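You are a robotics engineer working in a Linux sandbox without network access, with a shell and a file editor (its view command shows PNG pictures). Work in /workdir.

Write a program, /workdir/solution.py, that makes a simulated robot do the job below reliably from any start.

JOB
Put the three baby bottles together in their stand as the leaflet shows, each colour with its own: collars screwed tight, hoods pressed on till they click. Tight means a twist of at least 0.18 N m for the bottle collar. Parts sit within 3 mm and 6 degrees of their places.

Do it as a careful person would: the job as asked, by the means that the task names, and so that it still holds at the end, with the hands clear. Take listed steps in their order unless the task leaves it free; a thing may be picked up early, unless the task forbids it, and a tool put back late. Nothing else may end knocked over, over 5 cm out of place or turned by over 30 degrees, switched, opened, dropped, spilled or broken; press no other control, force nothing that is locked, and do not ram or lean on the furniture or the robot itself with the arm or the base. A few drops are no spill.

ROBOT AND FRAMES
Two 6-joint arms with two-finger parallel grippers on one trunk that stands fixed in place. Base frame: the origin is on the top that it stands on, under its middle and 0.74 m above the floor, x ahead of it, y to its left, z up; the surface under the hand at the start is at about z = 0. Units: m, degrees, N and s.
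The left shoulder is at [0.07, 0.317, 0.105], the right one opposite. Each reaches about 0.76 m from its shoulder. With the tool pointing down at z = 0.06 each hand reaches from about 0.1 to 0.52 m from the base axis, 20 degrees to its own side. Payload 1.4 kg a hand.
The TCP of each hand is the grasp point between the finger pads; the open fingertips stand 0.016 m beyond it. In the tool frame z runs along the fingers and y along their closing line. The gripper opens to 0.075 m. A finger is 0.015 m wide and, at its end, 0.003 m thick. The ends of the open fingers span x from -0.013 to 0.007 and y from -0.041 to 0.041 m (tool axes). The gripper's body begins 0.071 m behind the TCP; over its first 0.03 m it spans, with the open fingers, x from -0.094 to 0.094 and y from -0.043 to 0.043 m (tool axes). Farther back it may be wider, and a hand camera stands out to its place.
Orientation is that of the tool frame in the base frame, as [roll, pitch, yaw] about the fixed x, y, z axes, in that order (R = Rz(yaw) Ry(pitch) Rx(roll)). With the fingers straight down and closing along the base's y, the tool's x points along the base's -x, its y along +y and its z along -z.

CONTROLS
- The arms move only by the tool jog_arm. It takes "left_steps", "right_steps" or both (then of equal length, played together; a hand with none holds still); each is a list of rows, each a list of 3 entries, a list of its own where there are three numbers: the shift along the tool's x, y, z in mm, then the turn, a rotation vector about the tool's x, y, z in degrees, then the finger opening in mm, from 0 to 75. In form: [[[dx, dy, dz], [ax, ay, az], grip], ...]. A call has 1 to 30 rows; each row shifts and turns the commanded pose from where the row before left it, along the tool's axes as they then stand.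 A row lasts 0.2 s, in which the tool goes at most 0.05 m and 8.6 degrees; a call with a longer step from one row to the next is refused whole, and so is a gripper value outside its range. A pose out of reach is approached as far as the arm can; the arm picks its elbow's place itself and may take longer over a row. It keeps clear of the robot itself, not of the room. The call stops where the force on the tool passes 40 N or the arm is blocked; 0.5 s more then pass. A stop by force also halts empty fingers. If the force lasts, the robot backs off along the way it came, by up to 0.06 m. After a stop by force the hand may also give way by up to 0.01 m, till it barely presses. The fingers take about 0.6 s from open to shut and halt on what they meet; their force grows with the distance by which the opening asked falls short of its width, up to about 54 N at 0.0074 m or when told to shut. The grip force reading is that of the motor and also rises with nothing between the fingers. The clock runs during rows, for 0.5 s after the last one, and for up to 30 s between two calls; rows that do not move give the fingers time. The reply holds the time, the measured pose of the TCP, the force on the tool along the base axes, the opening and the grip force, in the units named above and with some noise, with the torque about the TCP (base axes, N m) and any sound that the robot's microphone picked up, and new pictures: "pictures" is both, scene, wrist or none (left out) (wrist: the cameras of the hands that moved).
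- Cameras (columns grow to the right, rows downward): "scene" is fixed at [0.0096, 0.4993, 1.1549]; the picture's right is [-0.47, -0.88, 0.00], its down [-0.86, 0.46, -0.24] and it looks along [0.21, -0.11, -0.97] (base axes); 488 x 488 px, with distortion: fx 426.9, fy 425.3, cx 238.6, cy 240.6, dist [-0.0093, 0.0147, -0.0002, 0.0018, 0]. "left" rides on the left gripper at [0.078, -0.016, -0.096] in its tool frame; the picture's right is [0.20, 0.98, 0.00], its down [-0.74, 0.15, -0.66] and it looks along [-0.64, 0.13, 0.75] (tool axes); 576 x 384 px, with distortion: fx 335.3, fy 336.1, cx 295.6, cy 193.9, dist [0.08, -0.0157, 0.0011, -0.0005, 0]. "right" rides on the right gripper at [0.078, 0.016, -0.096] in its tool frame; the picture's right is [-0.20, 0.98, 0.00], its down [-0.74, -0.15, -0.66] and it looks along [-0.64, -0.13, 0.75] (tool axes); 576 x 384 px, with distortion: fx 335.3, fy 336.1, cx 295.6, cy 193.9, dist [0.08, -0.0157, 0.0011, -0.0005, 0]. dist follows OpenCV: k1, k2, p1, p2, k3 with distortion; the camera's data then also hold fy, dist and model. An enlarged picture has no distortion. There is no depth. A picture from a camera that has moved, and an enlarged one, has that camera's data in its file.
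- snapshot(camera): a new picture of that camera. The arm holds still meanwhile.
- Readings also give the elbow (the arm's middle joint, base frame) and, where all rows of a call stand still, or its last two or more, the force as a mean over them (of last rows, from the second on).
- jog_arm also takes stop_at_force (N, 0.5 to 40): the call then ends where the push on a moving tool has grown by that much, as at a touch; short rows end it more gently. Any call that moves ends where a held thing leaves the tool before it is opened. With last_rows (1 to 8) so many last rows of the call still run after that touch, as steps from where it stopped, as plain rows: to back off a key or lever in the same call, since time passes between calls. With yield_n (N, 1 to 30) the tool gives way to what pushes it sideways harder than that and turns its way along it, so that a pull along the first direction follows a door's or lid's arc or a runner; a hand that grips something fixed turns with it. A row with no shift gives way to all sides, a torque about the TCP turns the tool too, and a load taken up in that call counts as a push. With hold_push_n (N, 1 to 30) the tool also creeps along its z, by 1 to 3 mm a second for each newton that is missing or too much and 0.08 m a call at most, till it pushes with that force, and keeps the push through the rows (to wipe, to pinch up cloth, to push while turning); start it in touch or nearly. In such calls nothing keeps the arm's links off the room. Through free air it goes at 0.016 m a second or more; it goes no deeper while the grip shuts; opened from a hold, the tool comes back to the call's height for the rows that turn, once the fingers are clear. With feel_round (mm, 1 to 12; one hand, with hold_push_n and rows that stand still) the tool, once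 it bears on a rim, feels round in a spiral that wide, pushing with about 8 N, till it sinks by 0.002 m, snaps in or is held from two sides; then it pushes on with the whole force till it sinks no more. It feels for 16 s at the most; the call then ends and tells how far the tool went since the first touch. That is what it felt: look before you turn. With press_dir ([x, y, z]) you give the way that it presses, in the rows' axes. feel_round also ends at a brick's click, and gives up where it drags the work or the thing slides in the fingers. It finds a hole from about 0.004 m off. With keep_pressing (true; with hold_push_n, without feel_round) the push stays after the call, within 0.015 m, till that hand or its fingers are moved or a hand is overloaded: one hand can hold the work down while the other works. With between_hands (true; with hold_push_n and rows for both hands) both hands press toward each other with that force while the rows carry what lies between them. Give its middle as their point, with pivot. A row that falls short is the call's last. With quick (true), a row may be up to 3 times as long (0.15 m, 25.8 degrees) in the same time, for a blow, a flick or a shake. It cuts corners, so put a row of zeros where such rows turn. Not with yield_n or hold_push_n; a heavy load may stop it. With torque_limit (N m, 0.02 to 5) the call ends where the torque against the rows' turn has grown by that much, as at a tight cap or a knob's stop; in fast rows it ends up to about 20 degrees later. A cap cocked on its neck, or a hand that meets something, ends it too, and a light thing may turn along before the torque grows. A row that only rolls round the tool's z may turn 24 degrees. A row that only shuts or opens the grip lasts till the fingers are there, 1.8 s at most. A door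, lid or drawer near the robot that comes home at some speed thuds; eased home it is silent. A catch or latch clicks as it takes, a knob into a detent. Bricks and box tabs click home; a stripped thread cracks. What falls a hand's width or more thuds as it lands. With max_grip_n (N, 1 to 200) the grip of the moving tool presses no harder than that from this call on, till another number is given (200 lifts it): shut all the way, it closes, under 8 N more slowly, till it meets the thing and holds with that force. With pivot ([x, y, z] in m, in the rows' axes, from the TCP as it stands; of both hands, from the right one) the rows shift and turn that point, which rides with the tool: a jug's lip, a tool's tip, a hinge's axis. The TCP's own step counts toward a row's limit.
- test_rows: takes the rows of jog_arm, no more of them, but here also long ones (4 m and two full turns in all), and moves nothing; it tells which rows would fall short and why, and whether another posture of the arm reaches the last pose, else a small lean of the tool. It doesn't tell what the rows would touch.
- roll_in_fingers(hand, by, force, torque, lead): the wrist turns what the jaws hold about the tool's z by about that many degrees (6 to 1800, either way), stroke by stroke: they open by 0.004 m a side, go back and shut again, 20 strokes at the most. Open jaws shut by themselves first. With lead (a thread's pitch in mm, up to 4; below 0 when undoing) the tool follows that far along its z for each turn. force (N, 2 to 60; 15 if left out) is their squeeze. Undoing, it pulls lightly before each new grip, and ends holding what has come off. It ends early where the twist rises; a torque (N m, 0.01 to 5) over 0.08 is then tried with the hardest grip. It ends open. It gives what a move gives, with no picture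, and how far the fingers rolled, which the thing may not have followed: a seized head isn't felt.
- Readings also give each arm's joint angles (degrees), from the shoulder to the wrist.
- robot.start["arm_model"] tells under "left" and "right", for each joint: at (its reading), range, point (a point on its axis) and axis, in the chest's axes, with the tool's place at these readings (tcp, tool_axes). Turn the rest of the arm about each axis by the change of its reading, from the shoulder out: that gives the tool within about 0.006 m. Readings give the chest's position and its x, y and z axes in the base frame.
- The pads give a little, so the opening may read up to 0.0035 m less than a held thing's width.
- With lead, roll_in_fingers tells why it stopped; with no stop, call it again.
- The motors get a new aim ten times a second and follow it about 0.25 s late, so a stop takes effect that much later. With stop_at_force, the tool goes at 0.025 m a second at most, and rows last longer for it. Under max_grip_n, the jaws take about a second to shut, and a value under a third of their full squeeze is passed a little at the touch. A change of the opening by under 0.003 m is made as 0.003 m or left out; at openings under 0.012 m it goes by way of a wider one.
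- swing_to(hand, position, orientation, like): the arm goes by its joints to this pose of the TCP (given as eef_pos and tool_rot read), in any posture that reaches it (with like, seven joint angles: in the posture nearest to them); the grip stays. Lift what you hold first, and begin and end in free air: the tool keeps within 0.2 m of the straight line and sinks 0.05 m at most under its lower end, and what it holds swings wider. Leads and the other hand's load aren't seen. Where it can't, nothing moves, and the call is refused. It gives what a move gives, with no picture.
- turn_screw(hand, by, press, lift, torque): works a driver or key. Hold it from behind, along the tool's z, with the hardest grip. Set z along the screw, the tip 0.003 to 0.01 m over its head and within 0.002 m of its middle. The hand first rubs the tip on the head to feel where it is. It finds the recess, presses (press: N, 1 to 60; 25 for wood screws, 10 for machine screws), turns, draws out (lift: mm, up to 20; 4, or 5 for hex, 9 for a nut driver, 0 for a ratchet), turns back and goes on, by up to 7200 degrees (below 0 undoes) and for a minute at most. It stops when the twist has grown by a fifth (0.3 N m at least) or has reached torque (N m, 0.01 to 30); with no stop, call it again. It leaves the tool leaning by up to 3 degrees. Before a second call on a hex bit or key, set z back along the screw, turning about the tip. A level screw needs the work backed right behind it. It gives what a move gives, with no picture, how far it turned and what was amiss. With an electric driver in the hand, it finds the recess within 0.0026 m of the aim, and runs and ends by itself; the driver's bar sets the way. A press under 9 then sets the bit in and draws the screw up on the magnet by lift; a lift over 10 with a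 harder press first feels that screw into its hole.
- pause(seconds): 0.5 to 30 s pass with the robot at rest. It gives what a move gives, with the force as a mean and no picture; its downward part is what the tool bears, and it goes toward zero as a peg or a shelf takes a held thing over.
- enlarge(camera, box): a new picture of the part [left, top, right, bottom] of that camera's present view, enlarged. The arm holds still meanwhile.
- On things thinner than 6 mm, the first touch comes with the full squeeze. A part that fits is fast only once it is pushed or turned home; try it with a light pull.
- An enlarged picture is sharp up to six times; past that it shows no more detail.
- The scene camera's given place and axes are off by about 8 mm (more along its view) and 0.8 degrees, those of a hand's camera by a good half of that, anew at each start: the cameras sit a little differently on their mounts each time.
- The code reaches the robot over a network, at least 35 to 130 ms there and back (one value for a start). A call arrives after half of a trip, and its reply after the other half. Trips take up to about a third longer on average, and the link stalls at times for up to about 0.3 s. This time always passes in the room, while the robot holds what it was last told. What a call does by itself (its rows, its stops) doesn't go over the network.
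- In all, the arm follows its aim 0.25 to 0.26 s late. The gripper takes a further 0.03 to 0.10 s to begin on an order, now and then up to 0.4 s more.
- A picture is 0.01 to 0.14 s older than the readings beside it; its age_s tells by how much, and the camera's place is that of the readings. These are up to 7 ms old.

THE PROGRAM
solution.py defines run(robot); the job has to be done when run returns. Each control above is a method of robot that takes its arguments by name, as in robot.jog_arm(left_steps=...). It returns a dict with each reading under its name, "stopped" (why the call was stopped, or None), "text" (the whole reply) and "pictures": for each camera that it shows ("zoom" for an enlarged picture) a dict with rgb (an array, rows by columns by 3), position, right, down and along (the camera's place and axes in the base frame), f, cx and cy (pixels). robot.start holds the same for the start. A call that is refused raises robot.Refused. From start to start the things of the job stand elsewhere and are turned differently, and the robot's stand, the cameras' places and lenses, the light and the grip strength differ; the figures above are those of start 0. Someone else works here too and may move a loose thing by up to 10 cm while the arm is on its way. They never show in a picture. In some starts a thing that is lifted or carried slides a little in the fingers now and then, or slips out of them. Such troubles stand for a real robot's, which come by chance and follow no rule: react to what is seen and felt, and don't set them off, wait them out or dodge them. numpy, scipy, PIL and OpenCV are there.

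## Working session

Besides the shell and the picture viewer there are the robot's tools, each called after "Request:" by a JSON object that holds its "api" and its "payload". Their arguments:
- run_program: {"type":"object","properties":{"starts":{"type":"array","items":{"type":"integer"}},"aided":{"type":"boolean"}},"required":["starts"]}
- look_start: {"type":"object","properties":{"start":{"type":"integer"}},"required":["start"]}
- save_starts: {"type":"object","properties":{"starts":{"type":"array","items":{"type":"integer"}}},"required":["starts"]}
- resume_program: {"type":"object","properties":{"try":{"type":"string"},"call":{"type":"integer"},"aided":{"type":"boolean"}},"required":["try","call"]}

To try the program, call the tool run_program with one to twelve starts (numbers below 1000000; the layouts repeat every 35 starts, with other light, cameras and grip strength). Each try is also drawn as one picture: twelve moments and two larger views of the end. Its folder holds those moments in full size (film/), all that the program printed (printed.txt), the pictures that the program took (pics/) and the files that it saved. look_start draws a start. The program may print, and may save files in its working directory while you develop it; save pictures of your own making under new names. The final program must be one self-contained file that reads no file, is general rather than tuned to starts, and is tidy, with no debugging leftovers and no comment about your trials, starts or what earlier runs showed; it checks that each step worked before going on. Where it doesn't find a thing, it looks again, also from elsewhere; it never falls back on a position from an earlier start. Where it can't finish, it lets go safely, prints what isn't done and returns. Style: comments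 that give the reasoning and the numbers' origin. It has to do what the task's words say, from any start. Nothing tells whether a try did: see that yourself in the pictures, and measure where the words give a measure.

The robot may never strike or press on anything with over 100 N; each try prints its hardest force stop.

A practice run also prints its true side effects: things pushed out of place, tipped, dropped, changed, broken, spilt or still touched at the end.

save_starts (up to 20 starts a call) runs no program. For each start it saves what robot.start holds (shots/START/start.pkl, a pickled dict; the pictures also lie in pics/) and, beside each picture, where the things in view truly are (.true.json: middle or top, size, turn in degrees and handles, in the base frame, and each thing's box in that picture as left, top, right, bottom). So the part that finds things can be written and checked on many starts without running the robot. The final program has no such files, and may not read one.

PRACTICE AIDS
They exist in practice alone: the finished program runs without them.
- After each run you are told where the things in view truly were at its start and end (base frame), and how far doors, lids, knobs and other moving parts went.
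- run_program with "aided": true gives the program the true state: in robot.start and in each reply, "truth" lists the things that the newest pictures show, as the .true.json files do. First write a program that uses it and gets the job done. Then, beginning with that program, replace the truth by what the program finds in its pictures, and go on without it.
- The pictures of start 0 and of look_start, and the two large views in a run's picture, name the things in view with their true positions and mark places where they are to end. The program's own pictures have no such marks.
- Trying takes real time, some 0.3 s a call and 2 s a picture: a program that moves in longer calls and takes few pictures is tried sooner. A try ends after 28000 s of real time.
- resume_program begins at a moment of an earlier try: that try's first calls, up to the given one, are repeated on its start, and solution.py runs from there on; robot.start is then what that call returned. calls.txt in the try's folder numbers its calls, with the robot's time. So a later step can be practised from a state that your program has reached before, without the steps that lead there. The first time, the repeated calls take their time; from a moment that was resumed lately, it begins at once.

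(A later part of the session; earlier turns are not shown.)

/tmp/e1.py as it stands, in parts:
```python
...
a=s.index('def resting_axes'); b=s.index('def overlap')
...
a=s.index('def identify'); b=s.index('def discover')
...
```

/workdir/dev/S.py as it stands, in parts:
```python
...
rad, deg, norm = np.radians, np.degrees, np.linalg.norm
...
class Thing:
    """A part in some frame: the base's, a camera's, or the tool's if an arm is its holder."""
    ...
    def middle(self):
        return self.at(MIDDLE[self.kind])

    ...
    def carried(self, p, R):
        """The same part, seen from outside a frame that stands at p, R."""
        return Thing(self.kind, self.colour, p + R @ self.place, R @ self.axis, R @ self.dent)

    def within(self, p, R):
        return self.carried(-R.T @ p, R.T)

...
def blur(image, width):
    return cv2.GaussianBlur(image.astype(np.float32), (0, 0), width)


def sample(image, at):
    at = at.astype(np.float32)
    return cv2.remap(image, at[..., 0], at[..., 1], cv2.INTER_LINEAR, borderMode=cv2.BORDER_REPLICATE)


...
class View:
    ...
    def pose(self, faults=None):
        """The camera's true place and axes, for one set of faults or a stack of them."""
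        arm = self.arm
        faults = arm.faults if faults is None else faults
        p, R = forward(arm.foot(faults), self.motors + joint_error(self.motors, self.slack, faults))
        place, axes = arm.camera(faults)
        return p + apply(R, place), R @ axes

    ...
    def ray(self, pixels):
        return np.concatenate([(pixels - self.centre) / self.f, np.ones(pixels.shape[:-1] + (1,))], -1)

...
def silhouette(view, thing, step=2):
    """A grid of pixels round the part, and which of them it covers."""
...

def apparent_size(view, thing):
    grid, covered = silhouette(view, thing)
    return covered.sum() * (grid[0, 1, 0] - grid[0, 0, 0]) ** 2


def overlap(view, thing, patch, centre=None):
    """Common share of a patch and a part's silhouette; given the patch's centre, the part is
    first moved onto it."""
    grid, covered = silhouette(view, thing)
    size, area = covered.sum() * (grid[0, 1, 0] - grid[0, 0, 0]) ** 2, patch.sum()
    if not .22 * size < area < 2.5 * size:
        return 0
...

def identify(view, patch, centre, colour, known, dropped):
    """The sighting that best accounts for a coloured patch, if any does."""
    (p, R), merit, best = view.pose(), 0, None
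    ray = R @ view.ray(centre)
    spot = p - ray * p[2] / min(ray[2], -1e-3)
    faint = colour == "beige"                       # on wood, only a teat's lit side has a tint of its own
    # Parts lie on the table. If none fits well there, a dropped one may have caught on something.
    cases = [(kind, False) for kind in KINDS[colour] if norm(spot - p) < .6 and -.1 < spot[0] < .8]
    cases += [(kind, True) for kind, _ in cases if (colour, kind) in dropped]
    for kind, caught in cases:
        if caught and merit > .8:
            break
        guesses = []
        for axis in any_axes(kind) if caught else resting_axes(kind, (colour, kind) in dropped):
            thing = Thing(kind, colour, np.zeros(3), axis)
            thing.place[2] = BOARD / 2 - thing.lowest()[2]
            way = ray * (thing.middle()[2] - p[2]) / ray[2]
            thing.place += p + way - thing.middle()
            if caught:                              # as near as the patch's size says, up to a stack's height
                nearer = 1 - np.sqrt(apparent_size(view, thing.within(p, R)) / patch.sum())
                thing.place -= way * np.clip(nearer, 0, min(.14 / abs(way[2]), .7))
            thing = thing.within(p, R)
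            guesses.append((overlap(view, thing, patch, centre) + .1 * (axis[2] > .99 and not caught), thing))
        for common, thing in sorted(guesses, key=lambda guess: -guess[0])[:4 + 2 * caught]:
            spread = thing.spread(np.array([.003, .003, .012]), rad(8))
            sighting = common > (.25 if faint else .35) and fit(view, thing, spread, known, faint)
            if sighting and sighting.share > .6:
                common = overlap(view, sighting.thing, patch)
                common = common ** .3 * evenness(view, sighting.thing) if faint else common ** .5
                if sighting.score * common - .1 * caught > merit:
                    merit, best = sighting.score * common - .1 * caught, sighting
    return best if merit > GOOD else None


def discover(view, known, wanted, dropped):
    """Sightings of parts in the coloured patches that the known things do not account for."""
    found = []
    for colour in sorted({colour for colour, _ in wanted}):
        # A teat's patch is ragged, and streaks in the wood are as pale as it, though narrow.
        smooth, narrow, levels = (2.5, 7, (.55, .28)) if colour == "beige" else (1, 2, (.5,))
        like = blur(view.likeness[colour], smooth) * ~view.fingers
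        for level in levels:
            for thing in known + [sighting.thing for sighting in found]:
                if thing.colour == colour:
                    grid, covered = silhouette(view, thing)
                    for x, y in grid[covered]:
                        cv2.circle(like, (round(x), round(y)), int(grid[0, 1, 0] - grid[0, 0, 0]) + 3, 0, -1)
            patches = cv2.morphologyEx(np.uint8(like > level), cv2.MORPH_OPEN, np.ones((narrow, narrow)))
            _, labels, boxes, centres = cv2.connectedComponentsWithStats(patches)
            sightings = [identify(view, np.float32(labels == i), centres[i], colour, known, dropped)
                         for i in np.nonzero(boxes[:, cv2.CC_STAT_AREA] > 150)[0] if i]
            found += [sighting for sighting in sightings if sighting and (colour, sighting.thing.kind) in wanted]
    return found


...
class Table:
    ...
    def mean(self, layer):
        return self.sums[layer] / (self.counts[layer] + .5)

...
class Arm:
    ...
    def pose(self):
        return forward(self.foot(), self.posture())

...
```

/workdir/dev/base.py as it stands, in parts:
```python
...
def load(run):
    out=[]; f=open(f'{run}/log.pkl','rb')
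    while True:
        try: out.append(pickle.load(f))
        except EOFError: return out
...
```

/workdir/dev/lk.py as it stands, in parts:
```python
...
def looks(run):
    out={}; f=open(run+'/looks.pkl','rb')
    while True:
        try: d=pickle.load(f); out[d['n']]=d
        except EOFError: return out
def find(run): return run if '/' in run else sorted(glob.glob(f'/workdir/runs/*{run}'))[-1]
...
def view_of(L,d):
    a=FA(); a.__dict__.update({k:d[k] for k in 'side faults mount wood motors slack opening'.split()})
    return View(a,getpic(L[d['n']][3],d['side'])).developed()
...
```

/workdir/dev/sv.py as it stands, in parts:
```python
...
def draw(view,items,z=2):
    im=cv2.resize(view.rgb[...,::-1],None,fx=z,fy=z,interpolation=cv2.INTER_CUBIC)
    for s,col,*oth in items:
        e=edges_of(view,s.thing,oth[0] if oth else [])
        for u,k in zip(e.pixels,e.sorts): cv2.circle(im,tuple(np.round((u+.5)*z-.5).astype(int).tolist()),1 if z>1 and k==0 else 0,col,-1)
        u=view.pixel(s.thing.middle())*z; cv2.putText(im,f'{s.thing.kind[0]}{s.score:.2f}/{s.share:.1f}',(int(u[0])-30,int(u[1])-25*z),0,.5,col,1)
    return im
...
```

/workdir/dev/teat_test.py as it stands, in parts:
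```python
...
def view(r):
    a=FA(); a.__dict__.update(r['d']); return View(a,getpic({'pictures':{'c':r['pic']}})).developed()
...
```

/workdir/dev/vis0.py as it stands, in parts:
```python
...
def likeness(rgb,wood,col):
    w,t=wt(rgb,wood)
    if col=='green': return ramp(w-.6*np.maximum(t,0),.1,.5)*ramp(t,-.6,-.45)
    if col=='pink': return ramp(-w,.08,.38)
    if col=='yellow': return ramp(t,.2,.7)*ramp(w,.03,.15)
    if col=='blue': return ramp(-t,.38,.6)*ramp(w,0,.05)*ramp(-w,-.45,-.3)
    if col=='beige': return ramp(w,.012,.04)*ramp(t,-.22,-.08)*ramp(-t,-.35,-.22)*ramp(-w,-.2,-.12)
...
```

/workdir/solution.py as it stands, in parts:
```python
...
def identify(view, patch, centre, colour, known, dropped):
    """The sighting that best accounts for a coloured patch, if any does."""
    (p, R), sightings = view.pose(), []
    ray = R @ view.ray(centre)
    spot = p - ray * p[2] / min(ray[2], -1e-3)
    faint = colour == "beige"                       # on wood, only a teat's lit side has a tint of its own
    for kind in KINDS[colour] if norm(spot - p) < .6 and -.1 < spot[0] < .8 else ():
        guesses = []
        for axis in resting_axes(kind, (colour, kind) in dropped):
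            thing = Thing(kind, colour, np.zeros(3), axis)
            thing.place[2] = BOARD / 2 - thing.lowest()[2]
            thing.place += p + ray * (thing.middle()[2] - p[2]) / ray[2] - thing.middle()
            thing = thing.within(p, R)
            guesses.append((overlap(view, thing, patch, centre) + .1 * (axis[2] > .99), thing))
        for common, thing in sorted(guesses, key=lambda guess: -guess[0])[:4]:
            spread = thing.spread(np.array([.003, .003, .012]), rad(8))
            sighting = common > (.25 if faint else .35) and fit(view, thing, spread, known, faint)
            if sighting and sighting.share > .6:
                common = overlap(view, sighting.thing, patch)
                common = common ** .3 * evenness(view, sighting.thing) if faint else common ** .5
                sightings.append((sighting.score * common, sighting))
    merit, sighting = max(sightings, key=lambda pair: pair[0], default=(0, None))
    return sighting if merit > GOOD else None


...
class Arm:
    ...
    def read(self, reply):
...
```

```bash
cd /workdir; cat dev/disc.py; cat dev/plan.py | head -60; cat /tmp/h.py; cat dev/mk.py
```

```text
"re-run discover on recorded looks: disc.py RUN colour kind a b"
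import sys; sys.path.insert(0,'/workdir/dev')
from lk import *
run=find(sys.argv[1]); sort=tuple(sys.argv[2:4]); a,b=map(int,sys.argv[4:6]); L=load(run); K=looks(run)
for n in sorted(K):
    if not a<=n<=b: continue
    d=K[n]; v=view_of(L,d); P=v.pose()
    known=[Thing(*x).within(*P) for x,h,seated,cr in d['things'] if not h and (seated or (x[1],x[0])!=sort or sort[1] in('vent','teat'))]
    known=[s for s in known if .03<s.middle()[2] and norm(s.middle())<.6 and (abs(s.middle()[:2])-.03<s.middle()[2]*v.centre/v.f).all()]
    t=time.process_time(); F=discover(v,known,{sort},{sort}); t=time.process_time()-t
    print(n,f'{t:.1f}s',*[f'{s.thing} {s.score:.2f}/{s.share:.1f} {s.thing.carried(*P).place} tilt {deg(np.arccos(s.thing.carried(*P).axis[2])):.0f} {s.thing.carried(*P).axis};' for s in F])
"offline planning on the true layouts"
import sys; sys.path.insert(0,'/workdir/dev')
from sv import *
from truths import truth
def job_of(s):
    st=pickle.load(open(f'/workdir/shots/{s}/start.pkl','rb')); lo=S.lookouts; S.lookouts=lambda a:None; j=Job(Fake(st)); S.lookouts=lo; T=truth(s); n=Counter(); boards=[]
    for t in T:
        k=t['name'].split()[-1]; c=np.array(t['centre'])
        if k=='stand':
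            for i,col in zip((-1,0,1),COLOURS):
                r=Thing('ring',col,np.r_[(c+.09*i*about(2,rad(t['yaw']))[:,0])[:2],BOARD],UP); r.seated=True; j.world.add(r,.001,.01); j.stacks[col]=[r]
            mid=c[1]
        elif k in HALF:
            ax=about(2,rad(t['yaw']-90))@about(1,rad(t['tilt']))@UP; x=Thing(k,COLOURS[n[k]%3],c-HALF[k]*ax,ax); n[k]+=1; j.world.add(x,.001,.01); x.credit=2
        elif k=='board': boards.append(c)
    j.wall,j.leaflet,j.floor=min(mid-.75,-.6),(.456 if s==13 else .566,mid-LEAFLET,mid+LEAFLET),BOARD
    j.pegs=[np.array([.33+i*.105,mid+.33]) for i in(-1,0,1)]
    c=j.table.cells; wood=~((abs(c[...,0]-.325)<.16)&(abs(abs(c[...,1]-mid)-.32)<.12))&(norm(c-[j.stacks['pink'][0].place[:2]],axis=-1)>.1)&(abs(c[...,1]-mid)<.52)&(c[...,0]>.1)
    j.table.counts[0]=5; j.table.sums[0]=5*wood; j.pegs=[]
    return j
LEAFLET=getattr(S,'LEAFLET',.225)
if __name__=='__main__':
  for s in map(int,sys.argv[1:]) if sys.argv[1:] else range(35):
    j=job_of(s); out=[]
    for t in j.world.things:
        if t.kind in('bottle','vent') and t.axis[2]<.5:
            best=(0,)
            for arm in j.arms:
                room=j.room(arm,[t])
                for lean in range(-135,140,5):
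                    sc=max(ease(arm,room,grip_on(t,lean,h),t.place[None],t.axis[None],LIFT)[0].max() for h in HANDLING[t.kind].heights)
                    best=max(best,(sc,lean))
            if best[0]<.6: out.append(f'{t.kind}{t.middle()[:2]} az{deg(np.arctan2(t.axis[1],t.axis[0])):.0f} leaf{t.middle()[1]-j.leaflet[2]+LEAFLET:.2f} {np.array(best)}')
    if out: print(s,*out)
def job_at(run,n=None):
    "the job's world as the run knew it after call n"
    from lk import looks,find
    run=find(run); T=pickle.load(open(run+'/table.pkl','rb')); f=open(run+'/log.pkl','rb'); st=pickle.load(f)[3]; st['pictures']={c:getpic(st,c) for c in st['pictures']}
    lo=S.lookouts; S.lookouts=lambda a:None; j=Job(Fake(st)); S.lookouts=lo; K=looks(run); n=n or max(K)
    for k in sorted(K):
        if k<=n: d=K[k]; j.arms[d['side']=='right'].faults=d['faults']
    for x,h,seated,cr in d['things']:
        t=Thing(*x); t.seated,t.credit,t.holder=seated,cr,h and j.arms[h=='right']; j.world.add(t,.001,.01)
    for t in j.world.things:
        if t.kind=='ring' and t.seated: j.stacks[t.colour]=[t]+sorted([o for o in j.world.things if o.seated and o.kind!='ring' and norm((o.place-t.place)[:2])<.02],key=lambda o:PARTS.index(o.kind))
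    j.leaflet,j.pegs,j.floor=T['leaflet'],T['pegs'],BOARD; j.wall=min(np.mean([s[0].place[1] for s in j.stacks.values()])-.75,-.6)
    j.table.counts[:]=5; j.table.sums[:]=5.5*np.array(T['means']); return j
def why(j,t,arm):
    room=j.room(arm,[t])
    for h in HANDLING[t.kind].heights:
      rows=[]
      for lean in range(-145,146,5):
        g=grip_on(t,lean,h); R=frame(t.axis)@about(2,AZIMUTHS)@swing(g.axis,UP); p=t.place-R@g.place
        q=[inverse(arm.foot(),p+l*upward(R),R) for l in(0,LIFT)]; lw=deg(np.minimum(*map(arm.leeway,q))); op=width_of(g)+SPARE
        for i in np.nonzero((lw>0)&(abs(R[:,2,1])<.6))[0]:
            gap=[1000*room.gap_at(arm.foot(),qq[i:i+1],hand_balls(arm.side,op,l))[0] for qq,l in zip(q,(None,g))]; dig=1000*(p[i,2]-lowest_finger(R[i],op)-t.lowest()[2])
            rows.append((min(lw[i]/10,min(gap)/15,(dig+6)/6,(.6-abs(R[i,2,1]))/.15),lean,lw[i],*gap,dig,R[i,2,1],*deg(q[0][i])))
      for r in sorted(rows)[-3:]: print(arm.side,h,'score lean leeway gaps dig level q',np.array(r).round(1))
import sys; sys.path.insert(0,'/workdir/dev')
from plan import *
j=job_at('041_start8',369)
t=[t for t in j.world.things if str(t)=='blue vent' and not t.seated][0]; print(t.place,t.axis,t.lowest(),[s[0].place for s in j.stacks.values()])
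S.HANDLING['vent']=HANDLING['vent']._replace(heights=(.075,.022,.012,.006))
for arm in j.arms: why(j,t,arm)
import glob,sys,re
s=''.join(open(f).read() for f in sorted(glob.glob('/workdir/src/*.py')))
open('/workdir/dev/S.py','w').write(s)
if sys.argv[1:2]==['dev']:
    for x in sys.argv[2:]: s+='\n'+open(f'/workdir/dev/exp/{x}.py').read()
    open('/workdir/solution.py','w').write("import os\nos.environ['OMP_NUM_THREADS']=os.environ['OPENBLAS_NUM_THREADS']='1'\nSOURCE=r'''"+s+"'''\n"+'''import sys,types; sys.path.insert(0,'/workdir/dev')
import wrap
def run(robot):
    open('S.py','w').write(SOURCE); S=types.ModuleType('S'); exec(compile(SOURCE,'S.py','exec'),S.__dict__); wrap.run(S,robot)
''')
if sys.argv[1:]==['final']: open('/workdir/solution.py','w').write(s)
```

```bash
cd /workdir; python3 dev/mk.py; python3 dev/disc.py 041_start14 green hood 1523 1584; cat dev/lk.py | head -60
```

```text
1523 0.8s
1525 0.1s
1527 0.0s
1529 0.0s
1531 0.1s
1533 0.0s
1535 0.0s
1537 0.4s
1539 0.6s
1541 0.2s
1543 0.0s
1546 0.1s
1549 0.0s
1551 0.0s
1553 0.1s
1555 0.0s
1557 0.7s
1559 0.0s
1561 0.0s
1563 0.0s
1565 0.0s
1567 0.0s
1569 0.0s
1571 0.0s
1574 0.0s
1576 0.0s
1578 0.1s
1580 0.0s
1582 0.0s
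1584 0.2s
"show looks of a run: lk.py RUN n1 n2 ... [-r refit] [-z zoom] [-c x0,y0,x1,y1]"
import sys,glob; sys.path.insert(0,'/workdir/dev')
from sv import *
def looks(run):
    out={}; f=open(run+'/looks.pkl','rb')
    while True:
        try: d=pickle.load(f); out[d['n']]=d
        except EOFError: return out
def find(run): return run if '/' in run else sorted(glob.glob(f'/workdir/runs/*{run}'))[-1]
class FA:
    foot=Arm.foot; camera=Arm.camera
def view_of(L,d):
    a=FA(); a.__dict__.update({k:d[k] for k in 'side faults mount wood motors slack opening'.split()})
    return View(a,getpic(L[d['n']][3],d['side'])).developed()
def items(v,d,refit):
    out=[]
    for r in d['rec']:
        o=[Thing(*x) for x in r['others']]
        s=fit(v,Thing(*r['guess']),r['cov'],o,r['guess'][0]=='teat') if refit else r['fit'] and Sighting(Thing(*r['fit']),None,r['score'],r['share'])
        if s and s.share>.2: out.append((s,(0,0,255) if s.score<.5 else (255,0,0),o))
    return out
if __name__=='__main__':
    a=sys.argv[1:]; opt=lambda k,d: (a.pop(a.index(k)+1),a.remove(k))[0] if k in a else d
    z=int(opt('-z',1)); c=opt('-c',None); cols=int(opt('-n',2)); refit='-r' in a and not a.remove('-r'); raw='-p' in a and not a.remove('-p')
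    run=find(a[0]); L=load(run); K=looks(run); ims=[]
    for n in map(int,a[1:]):
        n=max(k for k in K if k<=n); d=K[n]; v=view_of(L,d)
        for it in [items(v,d,refit)]+[[]]*raw:
            im=draw(v,it,z)
            if c: x0,y0,x1,y1=[z*int(x) for x in c.split(',')]; im=im[y0:y1,x0:x1].copy()
            else: im=im[:345*z]
            cv2.putText(im,str(n),(4,16),0,.6,(255,255,255),2); ims.append(im)
    cols=min(cols,len(ims)); ims+=[0*ims[0]]*(-len(ims)%cols)
    cv2.imwrite('/workdir/v/a.png',np.vstack([np.hstack(ims[i:i+cols]) for i in range(0,len(ims),cols)]))
```

```bash
cd /workdir; python3 dev/lk.py 041_start14 1523 1537 1539 1541 1557 1584 -n 3
```

```text
(no output)
```

View /workdir/v/a.png

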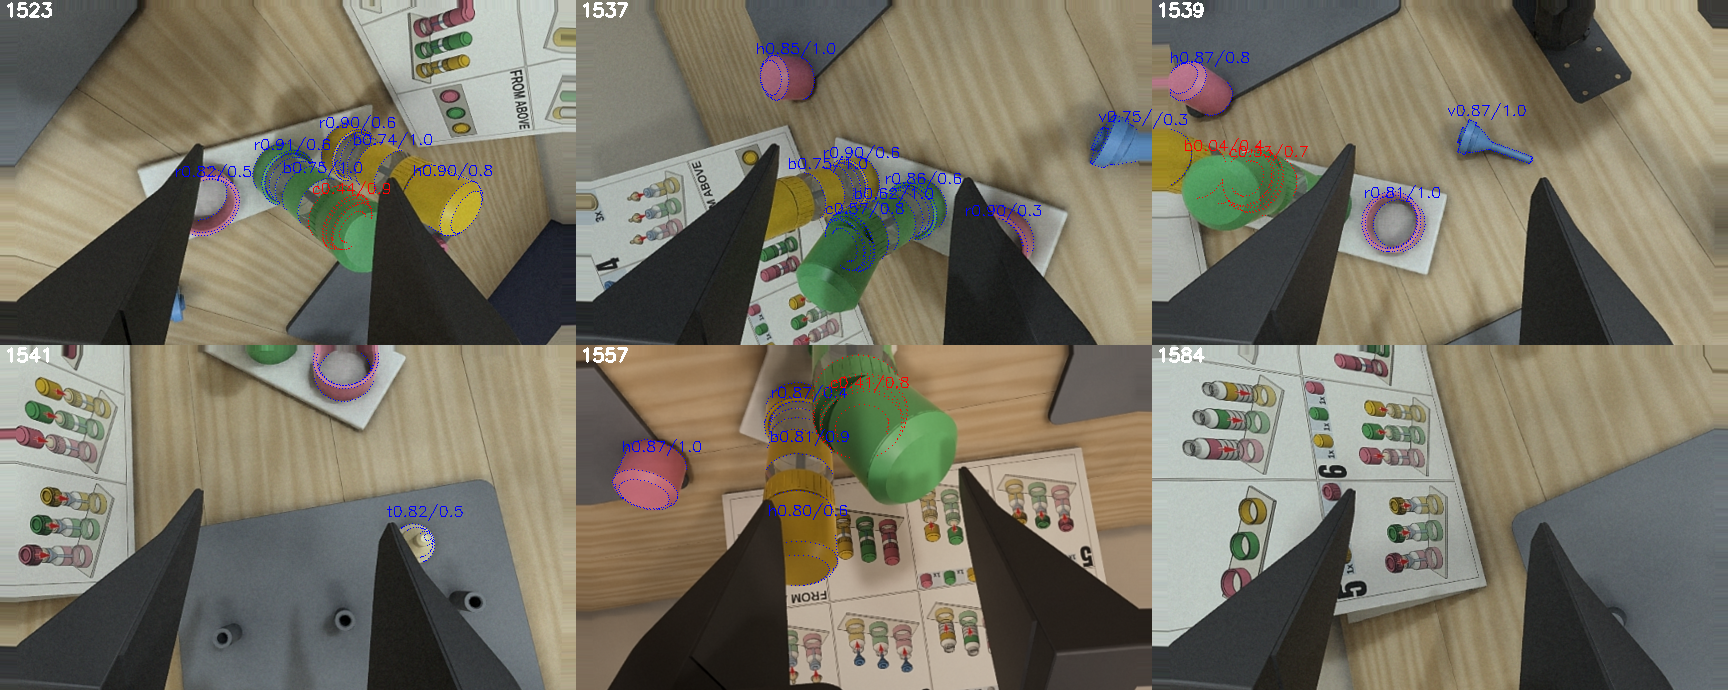

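```bash
cd /workdir; cp -r src old/src_run041; cat > /tmp/e.py <<'EOF'
import sys; sys.path.insert(0,'dev'); from ed import *
sub('20','''def apparent_size(view, thing):
    grid, covered = silhouette(view, thing)
    return covered.sum() * (grid[0, 1, 0] - grid[0, 0, 0]) ** 2


def overlap(view, thing, patch, centre=None):
    """Common share of a patch and a part's silhouette; given the patch's centre, the part is
    first moved onto it."""
    grid, covered = silhouette(view, thing)
    size, area = covered.sum() * (grid[0, 1, 0] - grid[0, 0, 0]) ** 2, patch.sum()
''','''def showing(view, thing, free=None):
    """The grid, the part's silhouette on it and its size (px), as far as that lies on the `free` pixels."""
    grid, covered = silhouette(view, thing)
    if free is not None:
        covered &= sample(free, grid) > 0
    return grid, covered, covered.sum() * (grid[0, 1, 0] - grid[0, 0, 0]) ** 2


def draw_near(view, thing, patch, centre, free):
    """Move a part from the table toward the camera, to a third of the way at most, till as much of it
    shows as the patch has, and in the patch's place."""
    farthest = thing.middle()[2]
    for _ in range(3):
        grid, covered, size = showing(view, thing, free)
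        if size:
            depth = np.clip(thing.middle()[2] * np.sqrt(size / patch.sum()), farthest / 3, farthest)
            pixel = view.pixel(thing.middle()) + centre - grid[covered].mean(0)
            thing.place += depth * view.ray(pixel) - thing.middle()


def overlap(view, thing, patch, centre=None, free=None):
    """Common share of a patch and a part's silhouette; given the patch's centre, the part is
    first moved onto it."""
    (grid, covered, size), area = showing(view, thing, free), patch.sum()
''')
sub('20','def identify(view, patch, centre, colour, known, dropped):','def identify(view, patch, centre, free, colour, known, dropped):')
sub('20','''        guesses = []
        for axis in any_axes''','''        guesses, seen = [], free if caught else None     # it may lie on a known part of its own colour
        for axis in any_axes''')
sub('20','''            way = ray * (thing.middle()[2] - p[2]) / ray[2]
            thing.place += p + way - thing.middle()
            if caught:                              # as near as the patch's size says, up to a stack's height
                nearer = 1 - np.sqrt(apparent_size(view, thing.within(p, R)) / patch.sum())
                thing.place -= way * np.clip(nearer, 0, min(.14 / abs(way[2]), .7))
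            thing = thing.within(p, R)
            guesses.append((overlap(view, thing, patch, centre) + .1 * (axis[2] > .99 and not caught), thing))
''','''            thing.place += p + ray * (thing.middle()[2] - p[2]) / ray[2] - thing.middle()
            thing = thing.within(p, R)
            if caught:
                draw_near(view, thing, patch, centre, free)
            guesses.append((overlap(view, thing, patch, centre, seen) + .1 * (axis[2] > .99 and not caught), thing))
''')
sub('20','common = overlap(view, sighting.thing, patch)','common = overlap(view, sighting.thing, patch, free=seen)')
sub('20','''        like = blur(view.likeness[colour], smooth) * ~view.fingers
''','''        like, free = blur(view.likeness[colour], smooth), np.uint8(~view.fingers)
''')
sub('20','cv2.circle(like, (round(x)','cv2.circle(free, (round(x)')
sub('20','np.uint8(like > level), cv2','free * (like > level), cv2')
sub('20','centres[i], colour, known, dropped)','centres[i], free, colour, known, dropped)')
EOF
python3 dev/disc.py 040_start4 pink bottle 245 305 > /tmp/d1_old; python3 dev/disc.py 040_start3 blue vent 288 350 > /tmp/d2_old
python3 /tmp/e.py; python3 dev/mk.py; python3 dev/disc.py 041_start14 green hood 1523 1584 | awk 'NF>2 || $2!="0.0s"'; echo OLD; awk 'NF>2' /tmp/d1_old; echo NEW; python3 dev/disc.py 040_start4 pink bottle 245 305 | awk 'NF>2'; echo OLD;  awk 'NF>2' /tmp/d2_old; echo NEW; python3 dev/disc.py 040_start3 blue vent 288 350 | awk 'NF>2'
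```

```text
1523 1.2s
1525 0.2s
1531 0.3s
1537 0.6s
1539 0.8s green hood 0.82/0.8 [ 0.443 -0.253  0.105] tilt 67 [-0.392  0.833  0.391];
1541 0.3s
1546 0.2s
1553 0.2s
1557 1.1s
1578 0.1s
1584 0.5s
OLD
247 0.5s pink bottle 0.81/1.0 [0.225 0.208 0.025] tilt 35 [ 0.206 -0.53   0.823];
253 0.4s pink bottle 0.81/0.9 [0.226 0.209 0.026] tilt 34 [ 0.194 -0.531  0.825];
293 0.5s pink bottle 0.93/0.6 [0.226 0.209 0.025] tilt 35 [ 0.192 -0.539  0.82 ];
NEW
247 0.5s pink bottle 0.81/1.0 [0.225 0.208 0.025] tilt 35 [ 0.205 -0.531  0.822];
253 0.4s pink bottle 0.81/0.9 [0.226 0.209 0.026] tilt 34 [ 0.194 -0.531  0.825];
293 0.7s pink bottle 0.93/0.6 [0.227 0.209 0.025] tilt 34 [ 0.191 -0.531  0.826];
OLD
297 0.3s blue vent 0.88/0.8 [0.211 0.355 0.125] tilt 90 [ 0.983 -0.186 -0.001];
301 0.3s blue vent 0.94/0.9 [0.203 0.339 0.134] tilt 95 [ 0.992 -0.087 -0.093];
NEW
290 0.4s blue vent 0.91/0.7 [0.203 0.339 0.135] tilt 94 [ 0.994 -0.092 -0.063];
297 0.3s blue vent 0.87/0.8 [0.211 0.355 0.125] tilt 90 [ 0.982 -0.19   0.002];
301 0.3s blue vent 0.91/1.0 [0.203 0.339 0.134] tilt 94 [ 0.994 -0.084 -0.077];
```

```bash
cd /workdir; cat > /tmp/dd.py <<'EOF'
import sys; sys.path.insert(0,'/workdir/dev')
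from lk import *
run=find('041_start14'); sort=('green','hood'); L=load(run); K=looks(run)
oi,of=S.identify,S.fit
ims=[]
for n in map(int,sys.argv[1:]):
    d=K[n]; v=view_of(L,d); P=v.pose(); got=[]
    known=[Thing(*x).within(*P) for x,h,seated,cr in d['things'] if not h and (seated or (x[1],x[0])!=sort)]
    known=[s for s in known if .03<s.middle()[2] and norm(s.middle())<.6 and (abs(s.middle()[:2])-.03<s.middle()[2]*v.centre/v.f).all()]
    def ident(view,patch,centre,free,*a):
        global PA,FR; PA,FR=patch,free
        p,R=view.pose(); ray=R@view.ray(centre); spot=p-ray*p[2]/min(ray[2],-1e-3)
        print(n,'patch',patch.sum(),centre,'spot',spot,norm(spot-p)); return oi(view,patch,centre,free,*a)
    def fit_(view,t,*a):
        s=of(view,t,*a)
        if t.kind=='hood':
            w=t.carried(*P); print('   guess',w.middle(),w.axis,'ov %.2f'%overlap(view,t,PA,None,FR),s and (s.thing.carried(*P).middle(),s.thing.carried(*P).axis,round(s.score,2),round(s.share,2),round(overlap(view,s.thing,PA,None,FR),2)))
            if s: got.append((s,(0,0,255),known))
        return s
    S.identify,S.fit=ident,fit_
    F=S.discover(v,known,{sort},{sort})
    im=draw(v,sorted(got,key=lambda g:-g[0].score)[:1],1); im[FR==0]//=2; ims.append(im)
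    print([ (x[0],x[2]) for x,h,seated,cr in d['things'] if x[1]=='green'])
cv2.imwrite('/workdir/v/a.png',np.hstack(ims))
EOF
python3 /tmp/dd.py 1537 1539 1557; ls runs/041_start14
```

```text
1537 patch 2894.0 [253.72  283.682] spot [ 0.608 -0.164  0.   ] 0.5298290535493124
   guess [ 0.574 -0.171  0.028] [ 0. -0.  1.] ov 0.50 (array([ 0.572, -0.178,  0.035]), array([-0.107,  0.043,  0.993]), np.float64(0.27), np.float64(0.87), np.float64(0.51))
   guess [ 0.57  -0.173  0.03 ] [ 0.924 -0.383  0.   ] ov 0.54 (array([ 0.556, -0.164,  0.037]), array([ 0.982, -0.189,  0.027]), np.float64(0.34), np.float64(1.0), np.float64(0.59))
   guess [ 0.568 -0.171  0.029] [-0.924  0.383 -0.   ] ov 0.53 (array([ 0.551, -0.163,  0.037]), array([-0.963,  0.268, -0.017]), np.float64(0.29), np.float64(1.0), np.float64(0.6))
   guess [ 0.568 -0.17   0.029] [-0.707  0.707 -0.   ] ov 0.53 (array([ 0.557, -0.162,  0.026]), array([-0.707,  0.703,  0.083]), np.float64(0.31), np.float64(0.97), np.float64(0.52))
   guess [ 0.439 -0.199  0.125] [-0.904  0.192  0.383] ov 0.92 (array([ 0.446, -0.198,  0.12 ]), array([-0.9  ,  0.311,  0.307]), np.float64(0.61), np.float64(0.78), np.float64(0.88))
   guess [ 0.451 -0.195  0.115] [ 0.294  0.643 -0.707] ov 0.90 (array([ 0.45 , -0.197,  0.116]), array([ 0.385,  0.656, -0.649]), np.float64(0.63), np.float64(0.85), np.float64(0.89))
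   guess [ 0.435 -0.198  0.126] [ 0.595  0.382 -0.707] ov 0.90 (array([ 0.434, -0.199,  0.128]), array([ 0.608,  0.431, -0.667]), np.float64(0.54), np.float64(0.82), np.float64(0.91))
   guess [ 0.451 -0.199  0.118] [ 0.844 -0.376 -0.383] ov 0.90 (array([ 0.449, -0.2  ,  0.12 ]), array([ 0.891, -0.32 , -0.321]), np.float64(0.53), np.float64(0.84), np.float64(0.9))
   guess [ 0.446 -0.196  0.119] [-0.707  0.707 -0.   ] ov 0.89 (array([ 0.443, -0.198,  0.119]), array([-0.751,  0.659,  0.036]), np.float64(0.55), np.float64(0.9), np.float64(0.88))
   guess [ 0.444 -0.198  0.122] [-0.463 -0.534  0.707] ov 0.90 (array([ 0.444, -0.199,  0.123]), array([-0.499, -0.528,  0.687]), np.float64(0.63), np.float64(0.82), np.float64(0.89))
[('ring', array([ 0.397, -0.225,  0.008])), ('bottle', array([ 0.396, -0.225,  0.008])), ('collar', array([ 0.398, -0.225,  0.107]))]
1539 patch 2890.0 [ 58.66  195.974] spot [ 0.533 -0.309  0.   ] 0.5142698045948471
   guess [ 0.512 -0.292  0.027] [-0. -0.  1.] ov 0.58 (array([ 0.514, -0.285,  0.01 ]), array([-0.001, -0.04 ,  0.999]), np.float64(0.47), np.float64(0.5), np.float64(0.58))
   guess [ 0.51  -0.291  0.03 ] [ 0.383 -0.924  0.   ] ov 0.68 (array([ 0.51 , -0.288,  0.026]), array([ 0.37 , -0.925,  0.089]), np.float64(0.39), np.float64(0.53), np.float64(0.68))
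   guess [ 0.509 -0.288  0.029] [-0.383  0.924  0.   ] ov 0.67 (array([ 0.509, -0.282,  0.022]), array([-0.486,  0.87 ,  0.082]), np.float64(0.51), np.float64(0.46), np.float64(0.67))
   guess [ 0.51  -0.288  0.029] [0. 1. 0.] ov 0.66 (array([ 0.51 , -0.282,  0.009]), array([0.078, 0.991, 0.108]), np.float64(0.6), np.float64(0.57), np.float64(0.51))
   guess [ 0.443 -0.244  0.102] [ 0.285 -0.879 -0.383] ov 0.92 (array([ 0.437, -0.239,  0.11 ]), array([ 0.314, -0.886, -0.341]), np.float64(0.72), np.float64(0.77), np.float64(0.9))
   guess [ 0.417 -0.219  0.137] [ 0.595 -0.382 -0.707] ov 0.89 (array([ 0.416, -0.219,  0.139]), array([ 0.607, -0.376, -0.7  ]), np.float64(0.45), np.float64(1.0), np.float64(0.85))
   guess [ 0.442 -0.242  0.104] [-0.678 -0.199  0.707] ov 0.89 (array([ 0.438, -0.239,  0.108]), array([-0.561, -0.23 ,  0.795]), np.float64(0.68), np.float64(0.8), np.float64(0.88))
   guess [ 0.442 -0.24   0.104] [-0.097  0.919  0.383] ov 0.87 (array([ 0.438, -0.237,  0.108]), array([-0.232,  0.901,  0.367]), np.float64(0.61), np.float64(0.74), np.float64(0.9))
   guess [ 0.444 -0.24   0.101] [ 0.595  0.382 -0.707] ov 0.88 (array([ 0.438, -0.237,  0.108]), array([ 0.613,  0.337, -0.715]), np.float64(0.65), np.float64(0.8), np.float64(0.9))
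   guess [ 0.438 -0.237  0.108] [-0.462  0.8    0.383] ov 0.89 (array([ 0.434, -0.233,  0.114]), array([-0.392,  0.833,  0.391]), np.float64(0.82), np.float64(0.76), np.float64(0.91))
[('ring', array([ 0.397, -0.225,  0.008])), ('bottle', array([ 0.396, -0.225,  0.008])), ('collar', array([ 0.398, -0.225,  0.107]))]
1557 patch 6216.0 [337.861 112.432] spot [ 0.546 -0.176  0.   ] 0.3906835802730049
   guess [ 0.523 -0.18   0.028] [ 0. -0.  1.] ov 0.42 (array([ 0.531, -0.181,  0.03 ]), array([0.053, 0.156, 0.986]), np.float64(0.23), np.float64(0.9), np.float64(0.43))
   guess [ 0.517 -0.182  0.036] [ 0.155 -0.268  0.951] ov 0.45 (array([ 0.536, -0.19 ,  0.031]), array([ 0.127, -0.136,  0.982]), np.float64(0.25), np.float64(0.89), np.float64(0.41))
   guess [ 0.52  -0.182  0.031] [ 0.924 -0.383  0.   ] ov 0.45 (array([ 0.514, -0.176,  0.042]), array([ 0.928, -0.367, -0.058]), np.float64(0.19), np.float64(1.0), np.float64(0.52))
   guess [ 0.519 -0.18   0.029] [-0.924  0.383 -0.   ] ov 0.44 (array([ 0.509, -0.175,  0.043]), array([-0.915,  0.4  ,  0.045]), np.float64(0.18), np.float64(1.0), np.float64(0.53))
   guess [ 0.431 -0.202  0.125] [ 0.844 -0.376 -0.383] ov 0.90 (array([ 0.428, -0.204,  0.127]), array([ 0.867, -0.322, -0.38 ]), np.float64(0.54), np.float64(0.74), np.float64(0.89))
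   guess [ 0.418 -0.2    0.136] [ 0.595  0.382 -0.707] ov 0.88 (array([ 0.417, -0.201,  0.135]), array([ 0.525,  0.362, -0.77 ]), np.float64(0.54), np.float64(0.83), np.float64(0.88))
   guess [ 0.412 -0.202  0.144] [-0.678 -0.199  0.707] ov 0.88 (array([ 0.409, -0.203,  0.148]), array([-0.734, -0.237,  0.636]), np.float64(0.27), np.float64(0.93), np.float64(0.87))
   guess [ 0.426 -0.201  0.128] [-0.904  0.192  0.383] ov 0.89 (array([ 0.423, -0.203,  0.13 ]), array([-0.858,  0.261,  0.442]), np.float64(0.64), np.float64(0.73), np.float64(0.89))
   guess [ 0.428 -0.199  0.125] [ 0.294  0.643 -0.707] ov 0.90 (array([ 0.427, -0.201,  0.124]), array([ 0.301,  0.593, -0.747]), np.float64(0.57), np.float64(0.79), np.float64(0.88))
   guess [ 0.429 -0.2    0.125] [-0.747  0.543  0.383] ov 0.89 (array([ 0.427, -0.202,  0.125]), array([-0.837,  0.42 ,  0.352]), np.float64(0.53), np.float64(0.77), np.float64(0.89))
1557 patch 382.0 [283.927  72.241] spot [ 0.484 -0.228  0.   ] 0.3490725931241858
   guess [ 0.466 -0.224  0.033] [1. 0. 0.] ov 0.82 None
   guess [ 0.466 -0.224  0.033] [0.383 0.924 0.   ] ov 0.82 None
   guess [ 0.466 -0.224  0.033] [0. 1. 0.] ov 0.82 None
   guess [ 0.466 -0.224  0.033] [-0.383  0.924  0.   ] ov 0.82 None
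   guess [ 0.466 -0.224  0.033] [-0.707  0.707 -0.   ] ov 0.82 None
   guess [ 0.466 -0.224  0.033] [-0.383 -0.924  0.   ] ov 0.82 None
1557 patch 179.0 [380.095 192.402] spot [ 0.72  -0.114  0.   ] 0.5321120596209837
   guess [ 0.661 -0.113  0.036] [0.294 0.643 0.707] ov 0.38 (array([ 0.655, -0.11 ,  0.044]), array([0.377, 0.717, 0.587]), np.float64(0.46), np.float64(0.4), np.float64(0.47))
   guess [ 0.667 -0.109  0.032] [ 0.844 -0.376 -0.383] ov 0.37 (array([ 0.664, -0.107,  0.033]), array([ 0.851, -0.362, -0.38 ]), np.float64(0.42), np.float64(0.39), np.float64(0.41))
   guess [ 0.666 -0.11   0.037] [-0.747 -0.543  0.383] ov 0.36 (array([ 0.663, -0.108,  0.035]), array([-0.854, -0.467,  0.228]), np.float64(0.38), np.float64(0.38), np.float64(0.41))
1557 patch 271.0 [292.764 206.635] spot [ 0.722 -0.251  0.   ] 0.5228378069708552
[('ring', array([ 0.397, -0.225,  0.008])), ('bottle', array([ 0.396, -0.225,  0.008])), ('collar', array([ 0.398, -0.225,  0.107]))]
S.py
calls.txt
film
film.png
log.pkl
looks.pkl
pics
plays.pkl
printed.txt
routes.pkl
solution.py
table.pkl
trace.txt
```

View /workdir/v/a.png

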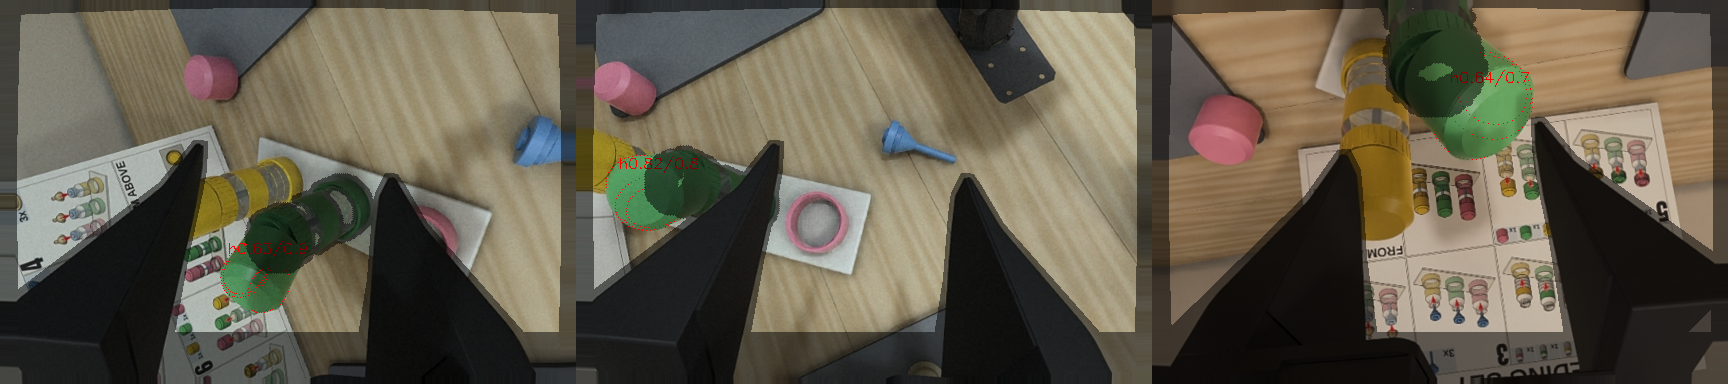

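```bash
cd /workdir; cp old/src_run041/*.py src/; python3 dev/mk.py final; cp solution.py old/solution_cand042.py; awk 'length>120{print FILENAME": "FNR": "length}' solution.py; wc solution.py; python3 -m pyflakes solution.py 2>&1 | head; grep -nE "open\(|pickle|import os|truth|TODO|trial|start [0-9]|run ?0[0-9]" solution.py; python3 - <<'EOF'
import ast,re,collections
s=open('/workdir/solution.py').read(); t=ast.parse(s)
names=collections.Counter(re.findall(r'[A-Za-z_]\w*',s))
defs=[n.name for n in ast.walk(t) if isinstance(n,(ast.FunctionDef,ast.ClassDef))]+[x.id for n in t.body if isinstance(n,ast.Assign) for tt in n.targets for x in ast.walk(tt) if isinstance(x,ast.Name)]
print('unused:',[d for d in defs if names[d]<2])
EOF
diff old/solution_run038.py solution.py | grep -c '^[<>]'
```

```text
  2211  15237 117206 solution.py
python3.13: No module named pyflakes
301:# What separates an arm's readings from the truth, and the size to expect of each: the joints'
unused: ['run', '__str__']
152
```

```bash
cd /workdir; diff old/solution_run038.py old/solution_cand042.py
```

```text
229a230,232
>     def highest(self):
>         return -Thing(self.kind, self.colour, -self.place, -self.axis).lowest()[2]
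> 
628a632,642
> def any_axes(kind):
>     """Axes some 25 degrees apart, for a part that has caught on something in its fall."""
>     tilts = np.arange(0, 91 if kind == "bottle" else 181, 22.5)     # a bottle's band is the same both ways
>     return [axis for tilt in tilts for axis in tilted(tilt, max(round(16 * np.sin(rad(tilt))), 1))]
> 
> 
> def apparent_size(view, thing):
>     grid, covered = silhouette(view, thing)
>     return covered.sum() * (grid[0, 1, 0] - grid[0, 0, 0]) ** 2
> 
> 
652c666
<     (p, R), sightings = view.pose(), []
---
>     (p, R), merit, best = view.pose(), 0, None
656c670,675
<     for kind in KINDS[colour] if norm(spot - p) < .6 and -.1 < spot[0] < .8 else ():
---
>     # Parts lie on the table. If none fits well there, a dropped one may have caught on something.
>     cases = [(kind, False) for kind in KINDS[colour] if norm(spot - p) < .6 and -.1 < spot[0] < .8]
>     cases += [(kind, True) for kind, _ in cases if (colour, kind) in dropped]
>     for kind, caught in cases:
>         if caught and merit > .8:
>             break
658c677
<         for axis in resting_axes(kind, (colour, kind) in dropped):
---
>         for axis in any_axes(kind) if caught else resting_axes(kind, (colour, kind) in dropped):
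661c680,684
<             thing.place += p + ray * (thing.middle()[2] - p[2]) / ray[2] - thing.middle()
---
>             way = ray * (thing.middle()[2] - p[2]) / ray[2]
>             thing.place += p + way - thing.middle()
>             if caught:                              # as near as the patch's size says, up to a stack's height
>                 nearer = 1 - np.sqrt(apparent_size(view, thing.within(p, R)) / patch.sum())
>                 thing.place -= way * np.clip(nearer, 0, min(.14 / abs(way[2]), .7))
663,664c686,687
<             guesses.append((overlap(view, thing, patch, centre) + .1 * (axis[2] > .99), thing))
<         for common, thing in sorted(guesses, key=lambda guess: -guess[0])[:4]:
---
>             guesses.append((overlap(view, thing, patch, centre) + .1 * (axis[2] > .99 and not caught), thing))
>         for common, thing in sorted(guesses, key=lambda guess: -guess[0])[:4 + 2 * caught]:
670,672c693,695
<                 sightings.append((sighting.score * common, sighting))
<     merit, sighting = max(sightings, key=lambda pair: pair[0], default=(0, None))
<     return sighting if merit > GOOD else None
---
>                 if sighting.score * common - .1 * caught > merit:
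>                     merit, best = sighting.score * common - .1 * caught, sighting
>     return best if merit > GOOD else None
1022c1045
<     def __init__(self, things, pegs, rods, leaflet, wall, floor):
---
>     def __init__(self, things, pegs=(), rods=(), leaflet=(np.inf, 0, 0), wall=-np.inf, floor=0):
1134a1158
>         self.barred = []                            # postures at which its guard or a collision has stopped it
1184a1209,1212
>     def bars(self, q):
>         """Which postures of a stack are near one at which it has been stopped."""
>         return (norm(q[..., None, :] - np.reshape(self.barred, (-1, 6)), axis=-1) < .3).any(-1)
> 
1293,1294c1321,1322
< Handling = namedtuple("Handling", "heights force leans best seat clear entry drop")
< # heights: where it may be gripped (m); the first is the place from which it is put in its seat.
---
> Handling = namedtuple("Handling", "heights lowest force leans best seat clear entry drop")
> # heights: where it may be gripped (m), best first. Gripped below `lowest`, it can't be put in its seat.
1301,1305c1329,1333
< HANDLING = {"bottle": Handling((.068, .045, .016), 20, (10, 60), 18, .001, .036, .022, -.002),
<             "vent": Handling((.075, .036), 15, (-70, 70), 35, .0405, .078, .014, .01),
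<             "teat": Handling((.031,), 12, (10, 50), 25, .1195, .018, .004, 0),
<             "collar": Handling((.0135, .005), 30, (10, 45), 25, .1045, .059, .0175, -.002),
<             "hood": Handling((.028,), 20, (10, 50), 25, .118, .046, .007, -.003)}
---
> HANDLING = {"bottle": Handling((.068, .045, .016), .038, 20, (10, 60), 18, .001, .036, .022, -.002),
>             "vent": Handling((.075, .036, .012), .06, 15, (-70, 70), 35, .0405, .078, .014, .01),
>             "teat": Handling((.031,), 0, 12, (10, 50), 25, .1195, .018, .004, 0),
>             "collar": Handling((.0135, .005), 0, 30, (10, 45), 25, .1045, .059, .0175, -.002),
>             "hood": Handling((.028, .038, .007), .018, 20, (10, 50), 25, .118, .046, .007, -.003)}
1308c1336
< SPARE = .017                                        # the jaws open this much wider than the part
---
> SPARE, SNUG = .017, .009                            # the jaws open this much wider than the part; in a nook, this
1331a1360,1365
> def fits_hand(grip):
>     """Whether the part keeps clear of the palm, and of the fingers where it is wider than at the pads."""
>     balls = hand_balls("left", width_of(grip))
>     return Room([grip]).gap(balls[:, :3], balls[:, 3]) > -.0015
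> 
> 
1363,1364c1397,1398
<     hands = np.r_[hand_balls(arm.side, opening), shut], hand_balls(arm.side, opening, grip if rise > .02 else None)
<     for q, balls in zip(postures, hands):
---
>     hand = hand_balls(arm.side, opening)
>     for q, balls in zip(postures, (np.r_[hand, shut], hand)):
1371a1406
>     score = np.where(arm.bars(np.array(postures)).any(0), 0, score)
1407c1442,1443
<         rods += [(base, base + .1 * UP, LINK) for base in BASE.values()]
---
>         for base in BASE.values():                  # each arm's post, and its foot plate with the guard's margin
>             rods += [(base, base + .1 * UP, LINK), (base - [0, .125, 0], base + [0, .125, 0], .052)]
1527c1563
<         for _ in range(30):
---
>         for looks in range(30):
1528a1565,1566
>             if looks > 5:                           # something may have knocked it over
>                 self.world.dropped.add((colour, kind))
1551c1589
< ATTEMPTS = 8                                        # for each part in one round; a change of grip counts as one
---
> ATTEMPTS = 16                                       # for each part in one round; a change of grip counts as one
1570c1608
<         if not how.leans[0] - 10 < lean < how.leans[1] + 10 or height_of(grip) < how.heights[0] - .03:
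---
>         if not how.leans[0] - 10 < lean < how.leans[1] + 10 or height_of(grip) < how.lowest:
1628,1629c1666,1668
<     def choose_grip(self, part, stack):
<         """The arm, grip and tool's axes that take the part to its seat, or else to a relay; None if none do."""
---
>     def choose_grip(self, part, stack, spare=SPARE):
>         """The arm, grip, tool's axes and spare opening that take the part to its seat, or else to a
>         relay; None if none do."""
1634,1635c1673,1675
<                 for grip in (grip_on(part, lean, height) for lean in range(-145, 146, 5)):
<                     score, R = ease(arm, room, grip, part.place[None], part.axis[None], LIFT)
---
>                 for grip in filter(fits_hand, (grip_on(part, lean, height) for lean in range(-145, 146, 5))):
>                     opening = width_of(grip) + spare
>                     score, R = ease(arm, room, grip, part.place[None], part.axis[None], LIFT, opening)
1652c1692,1694
<         return picks[np.argmax(worths)][1:] if max(worths, default=0) > 0 else None
---
>         if max(worths, default=0) > 0:
>             return *picks[np.argmax(worths)][1:], spare
>         return self.choose_grip(part, stack, SNUG) if spare > SNUG else None
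1654c1696
<     def choose_push(self, part):
---
>     def choose_push(self, part, dragging=False):
1656,1657c1698,1700
<         takes a part a few centimetres toward more room and easier reach. Pushes are drawn at random."""
<         n = 4000
---
>         takes a part a few centimetres toward more room and easier reach. Pushes are drawn at random.
>         With no room behind the part, the fingertips come down on it or into it and drag it."""
>         n = 6000
1659,1662c1702,1706
<         way, R = way[..., 0], heading @ about(1, np.pi - CHANCE.uniform(0, rad(50), n)) @ roll
<         middle = np.r_[part.middle()[:2], max(part.lowest()[2], 0) + .012]
<         starts = middle - CHANCE.uniform(.025, .08, (n, 1)) * way - R @ TIPS
<         ends = middle + .02 * way - R @ TIPS
---
>         way, R = way[..., 0], heading @ about(1, np.pi - CHANCE.uniform(0, rad(65), n)) @ roll
>         height = part.highest() - .009 if dragging else max(part.lowest()[2], 0) + .012
>         middle = np.r_[part.middle()[:2], height] - R @ TIPS
>         starts = middle - CHANCE.uniform(.025, .08, (n, 1)) * way * (not dragging)
>         ends = middle + (.05 if dragging else .02) * way
1667c1711,1712
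<             room, rest, balls = self.room(arm), self.room(arm, [part]), hand_balls(arm.side, 0)
---
>             room, rest = self.room(arm, [part] * dragging), self.room(arm, [part])
>             balls, gaps = hand_balls(arm.side, 0), rest.gap(tracks, own[:, 3])
1669c1714,1715
<             for i in np.nonzero((arm.leeway(q).min(0) > .08) & (abs(R[:, 2, 1]) < .5))[0][:300]:
---
>             usable = (arm.leeway(q).min(0) > .08) & (abs(R[:, 2, 1]) < .6) & (gaps.min(0) > min(gaps[0, 0], 0) - .002)
>             for i in np.nonzero(usable & ~arm.bars(q).any(0))[0][:400]:
1671,1672c1717
<                 gaps = rest.gap(tracks[:, i], own[:, 3])
<                 if free > .005 and gaps.min() > min(gaps[0], 0) - .002:
---
>                 if free > .004:
1675c1720
<                     choices.append((gaps[-1] + min(free, .01) - .6 * far - .2 * norm(ends[i] - starts[i]),
---
>                     choices.append((gaps[-1, i] + min(free, .01) - .6 * far - .2 * norm(ends[i] - starts[i]),
1677c1722,1724
<         if not choices:
---
>         if choices:
>             return max(choices, key=lambda choice: choice[0])[1:]
>         if dragging:
1679c1726
<         return max(choices, key=lambda choice: choice[0])[1:]
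---
>         return self.choose_push(part, True)
1743,1744c1790,1791
<     def pick(self, part, arm, grip, R):
<         arm.grip, ground = width_of(grip) + SPARE, 0
---
>     def pick(self, part, arm, grip, R, spare):
>         arm.grip, ground = width_of(grip) + spare, 0
1846,1847c1893,1895
<         if self.lower(arm, start, R, .012, 8) < .005:
<             arm.slide(end, R, .006, stop_at_force=8)
---
>         short = self.lower(arm, start, R, .006, 6)
>         if short < .014:                            # if they have come down on the part, they keep some weight on it
>             arm.slide(end + max(short - .004, 0) * UP, R, .006, stop_at_force=10)
2048a2097,2099
>         # The same grip would be stopped again. Seats can't be moved, so the way to them is not barred.
>         if arm.halt and not arm.load:
>             arm.barred.append(arm.posture())
2102c2153,2154
<         """Do each of the leaflet's steps for all three bottles before the next."""
---
>         """Do each of the leaflet's steps for all three bottles before the next. Only a part that
>         has used up its attempts is passed over."""
2103a2156,2157
>         for arm in self.arms:
>             arm.barred.clear()
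2151c2205
<         for _ in range(3):                          # what was in the way in one round may be gone in the next
---
>         for _ in range(2):                          # what was in the way in one round may be gone in the next
```

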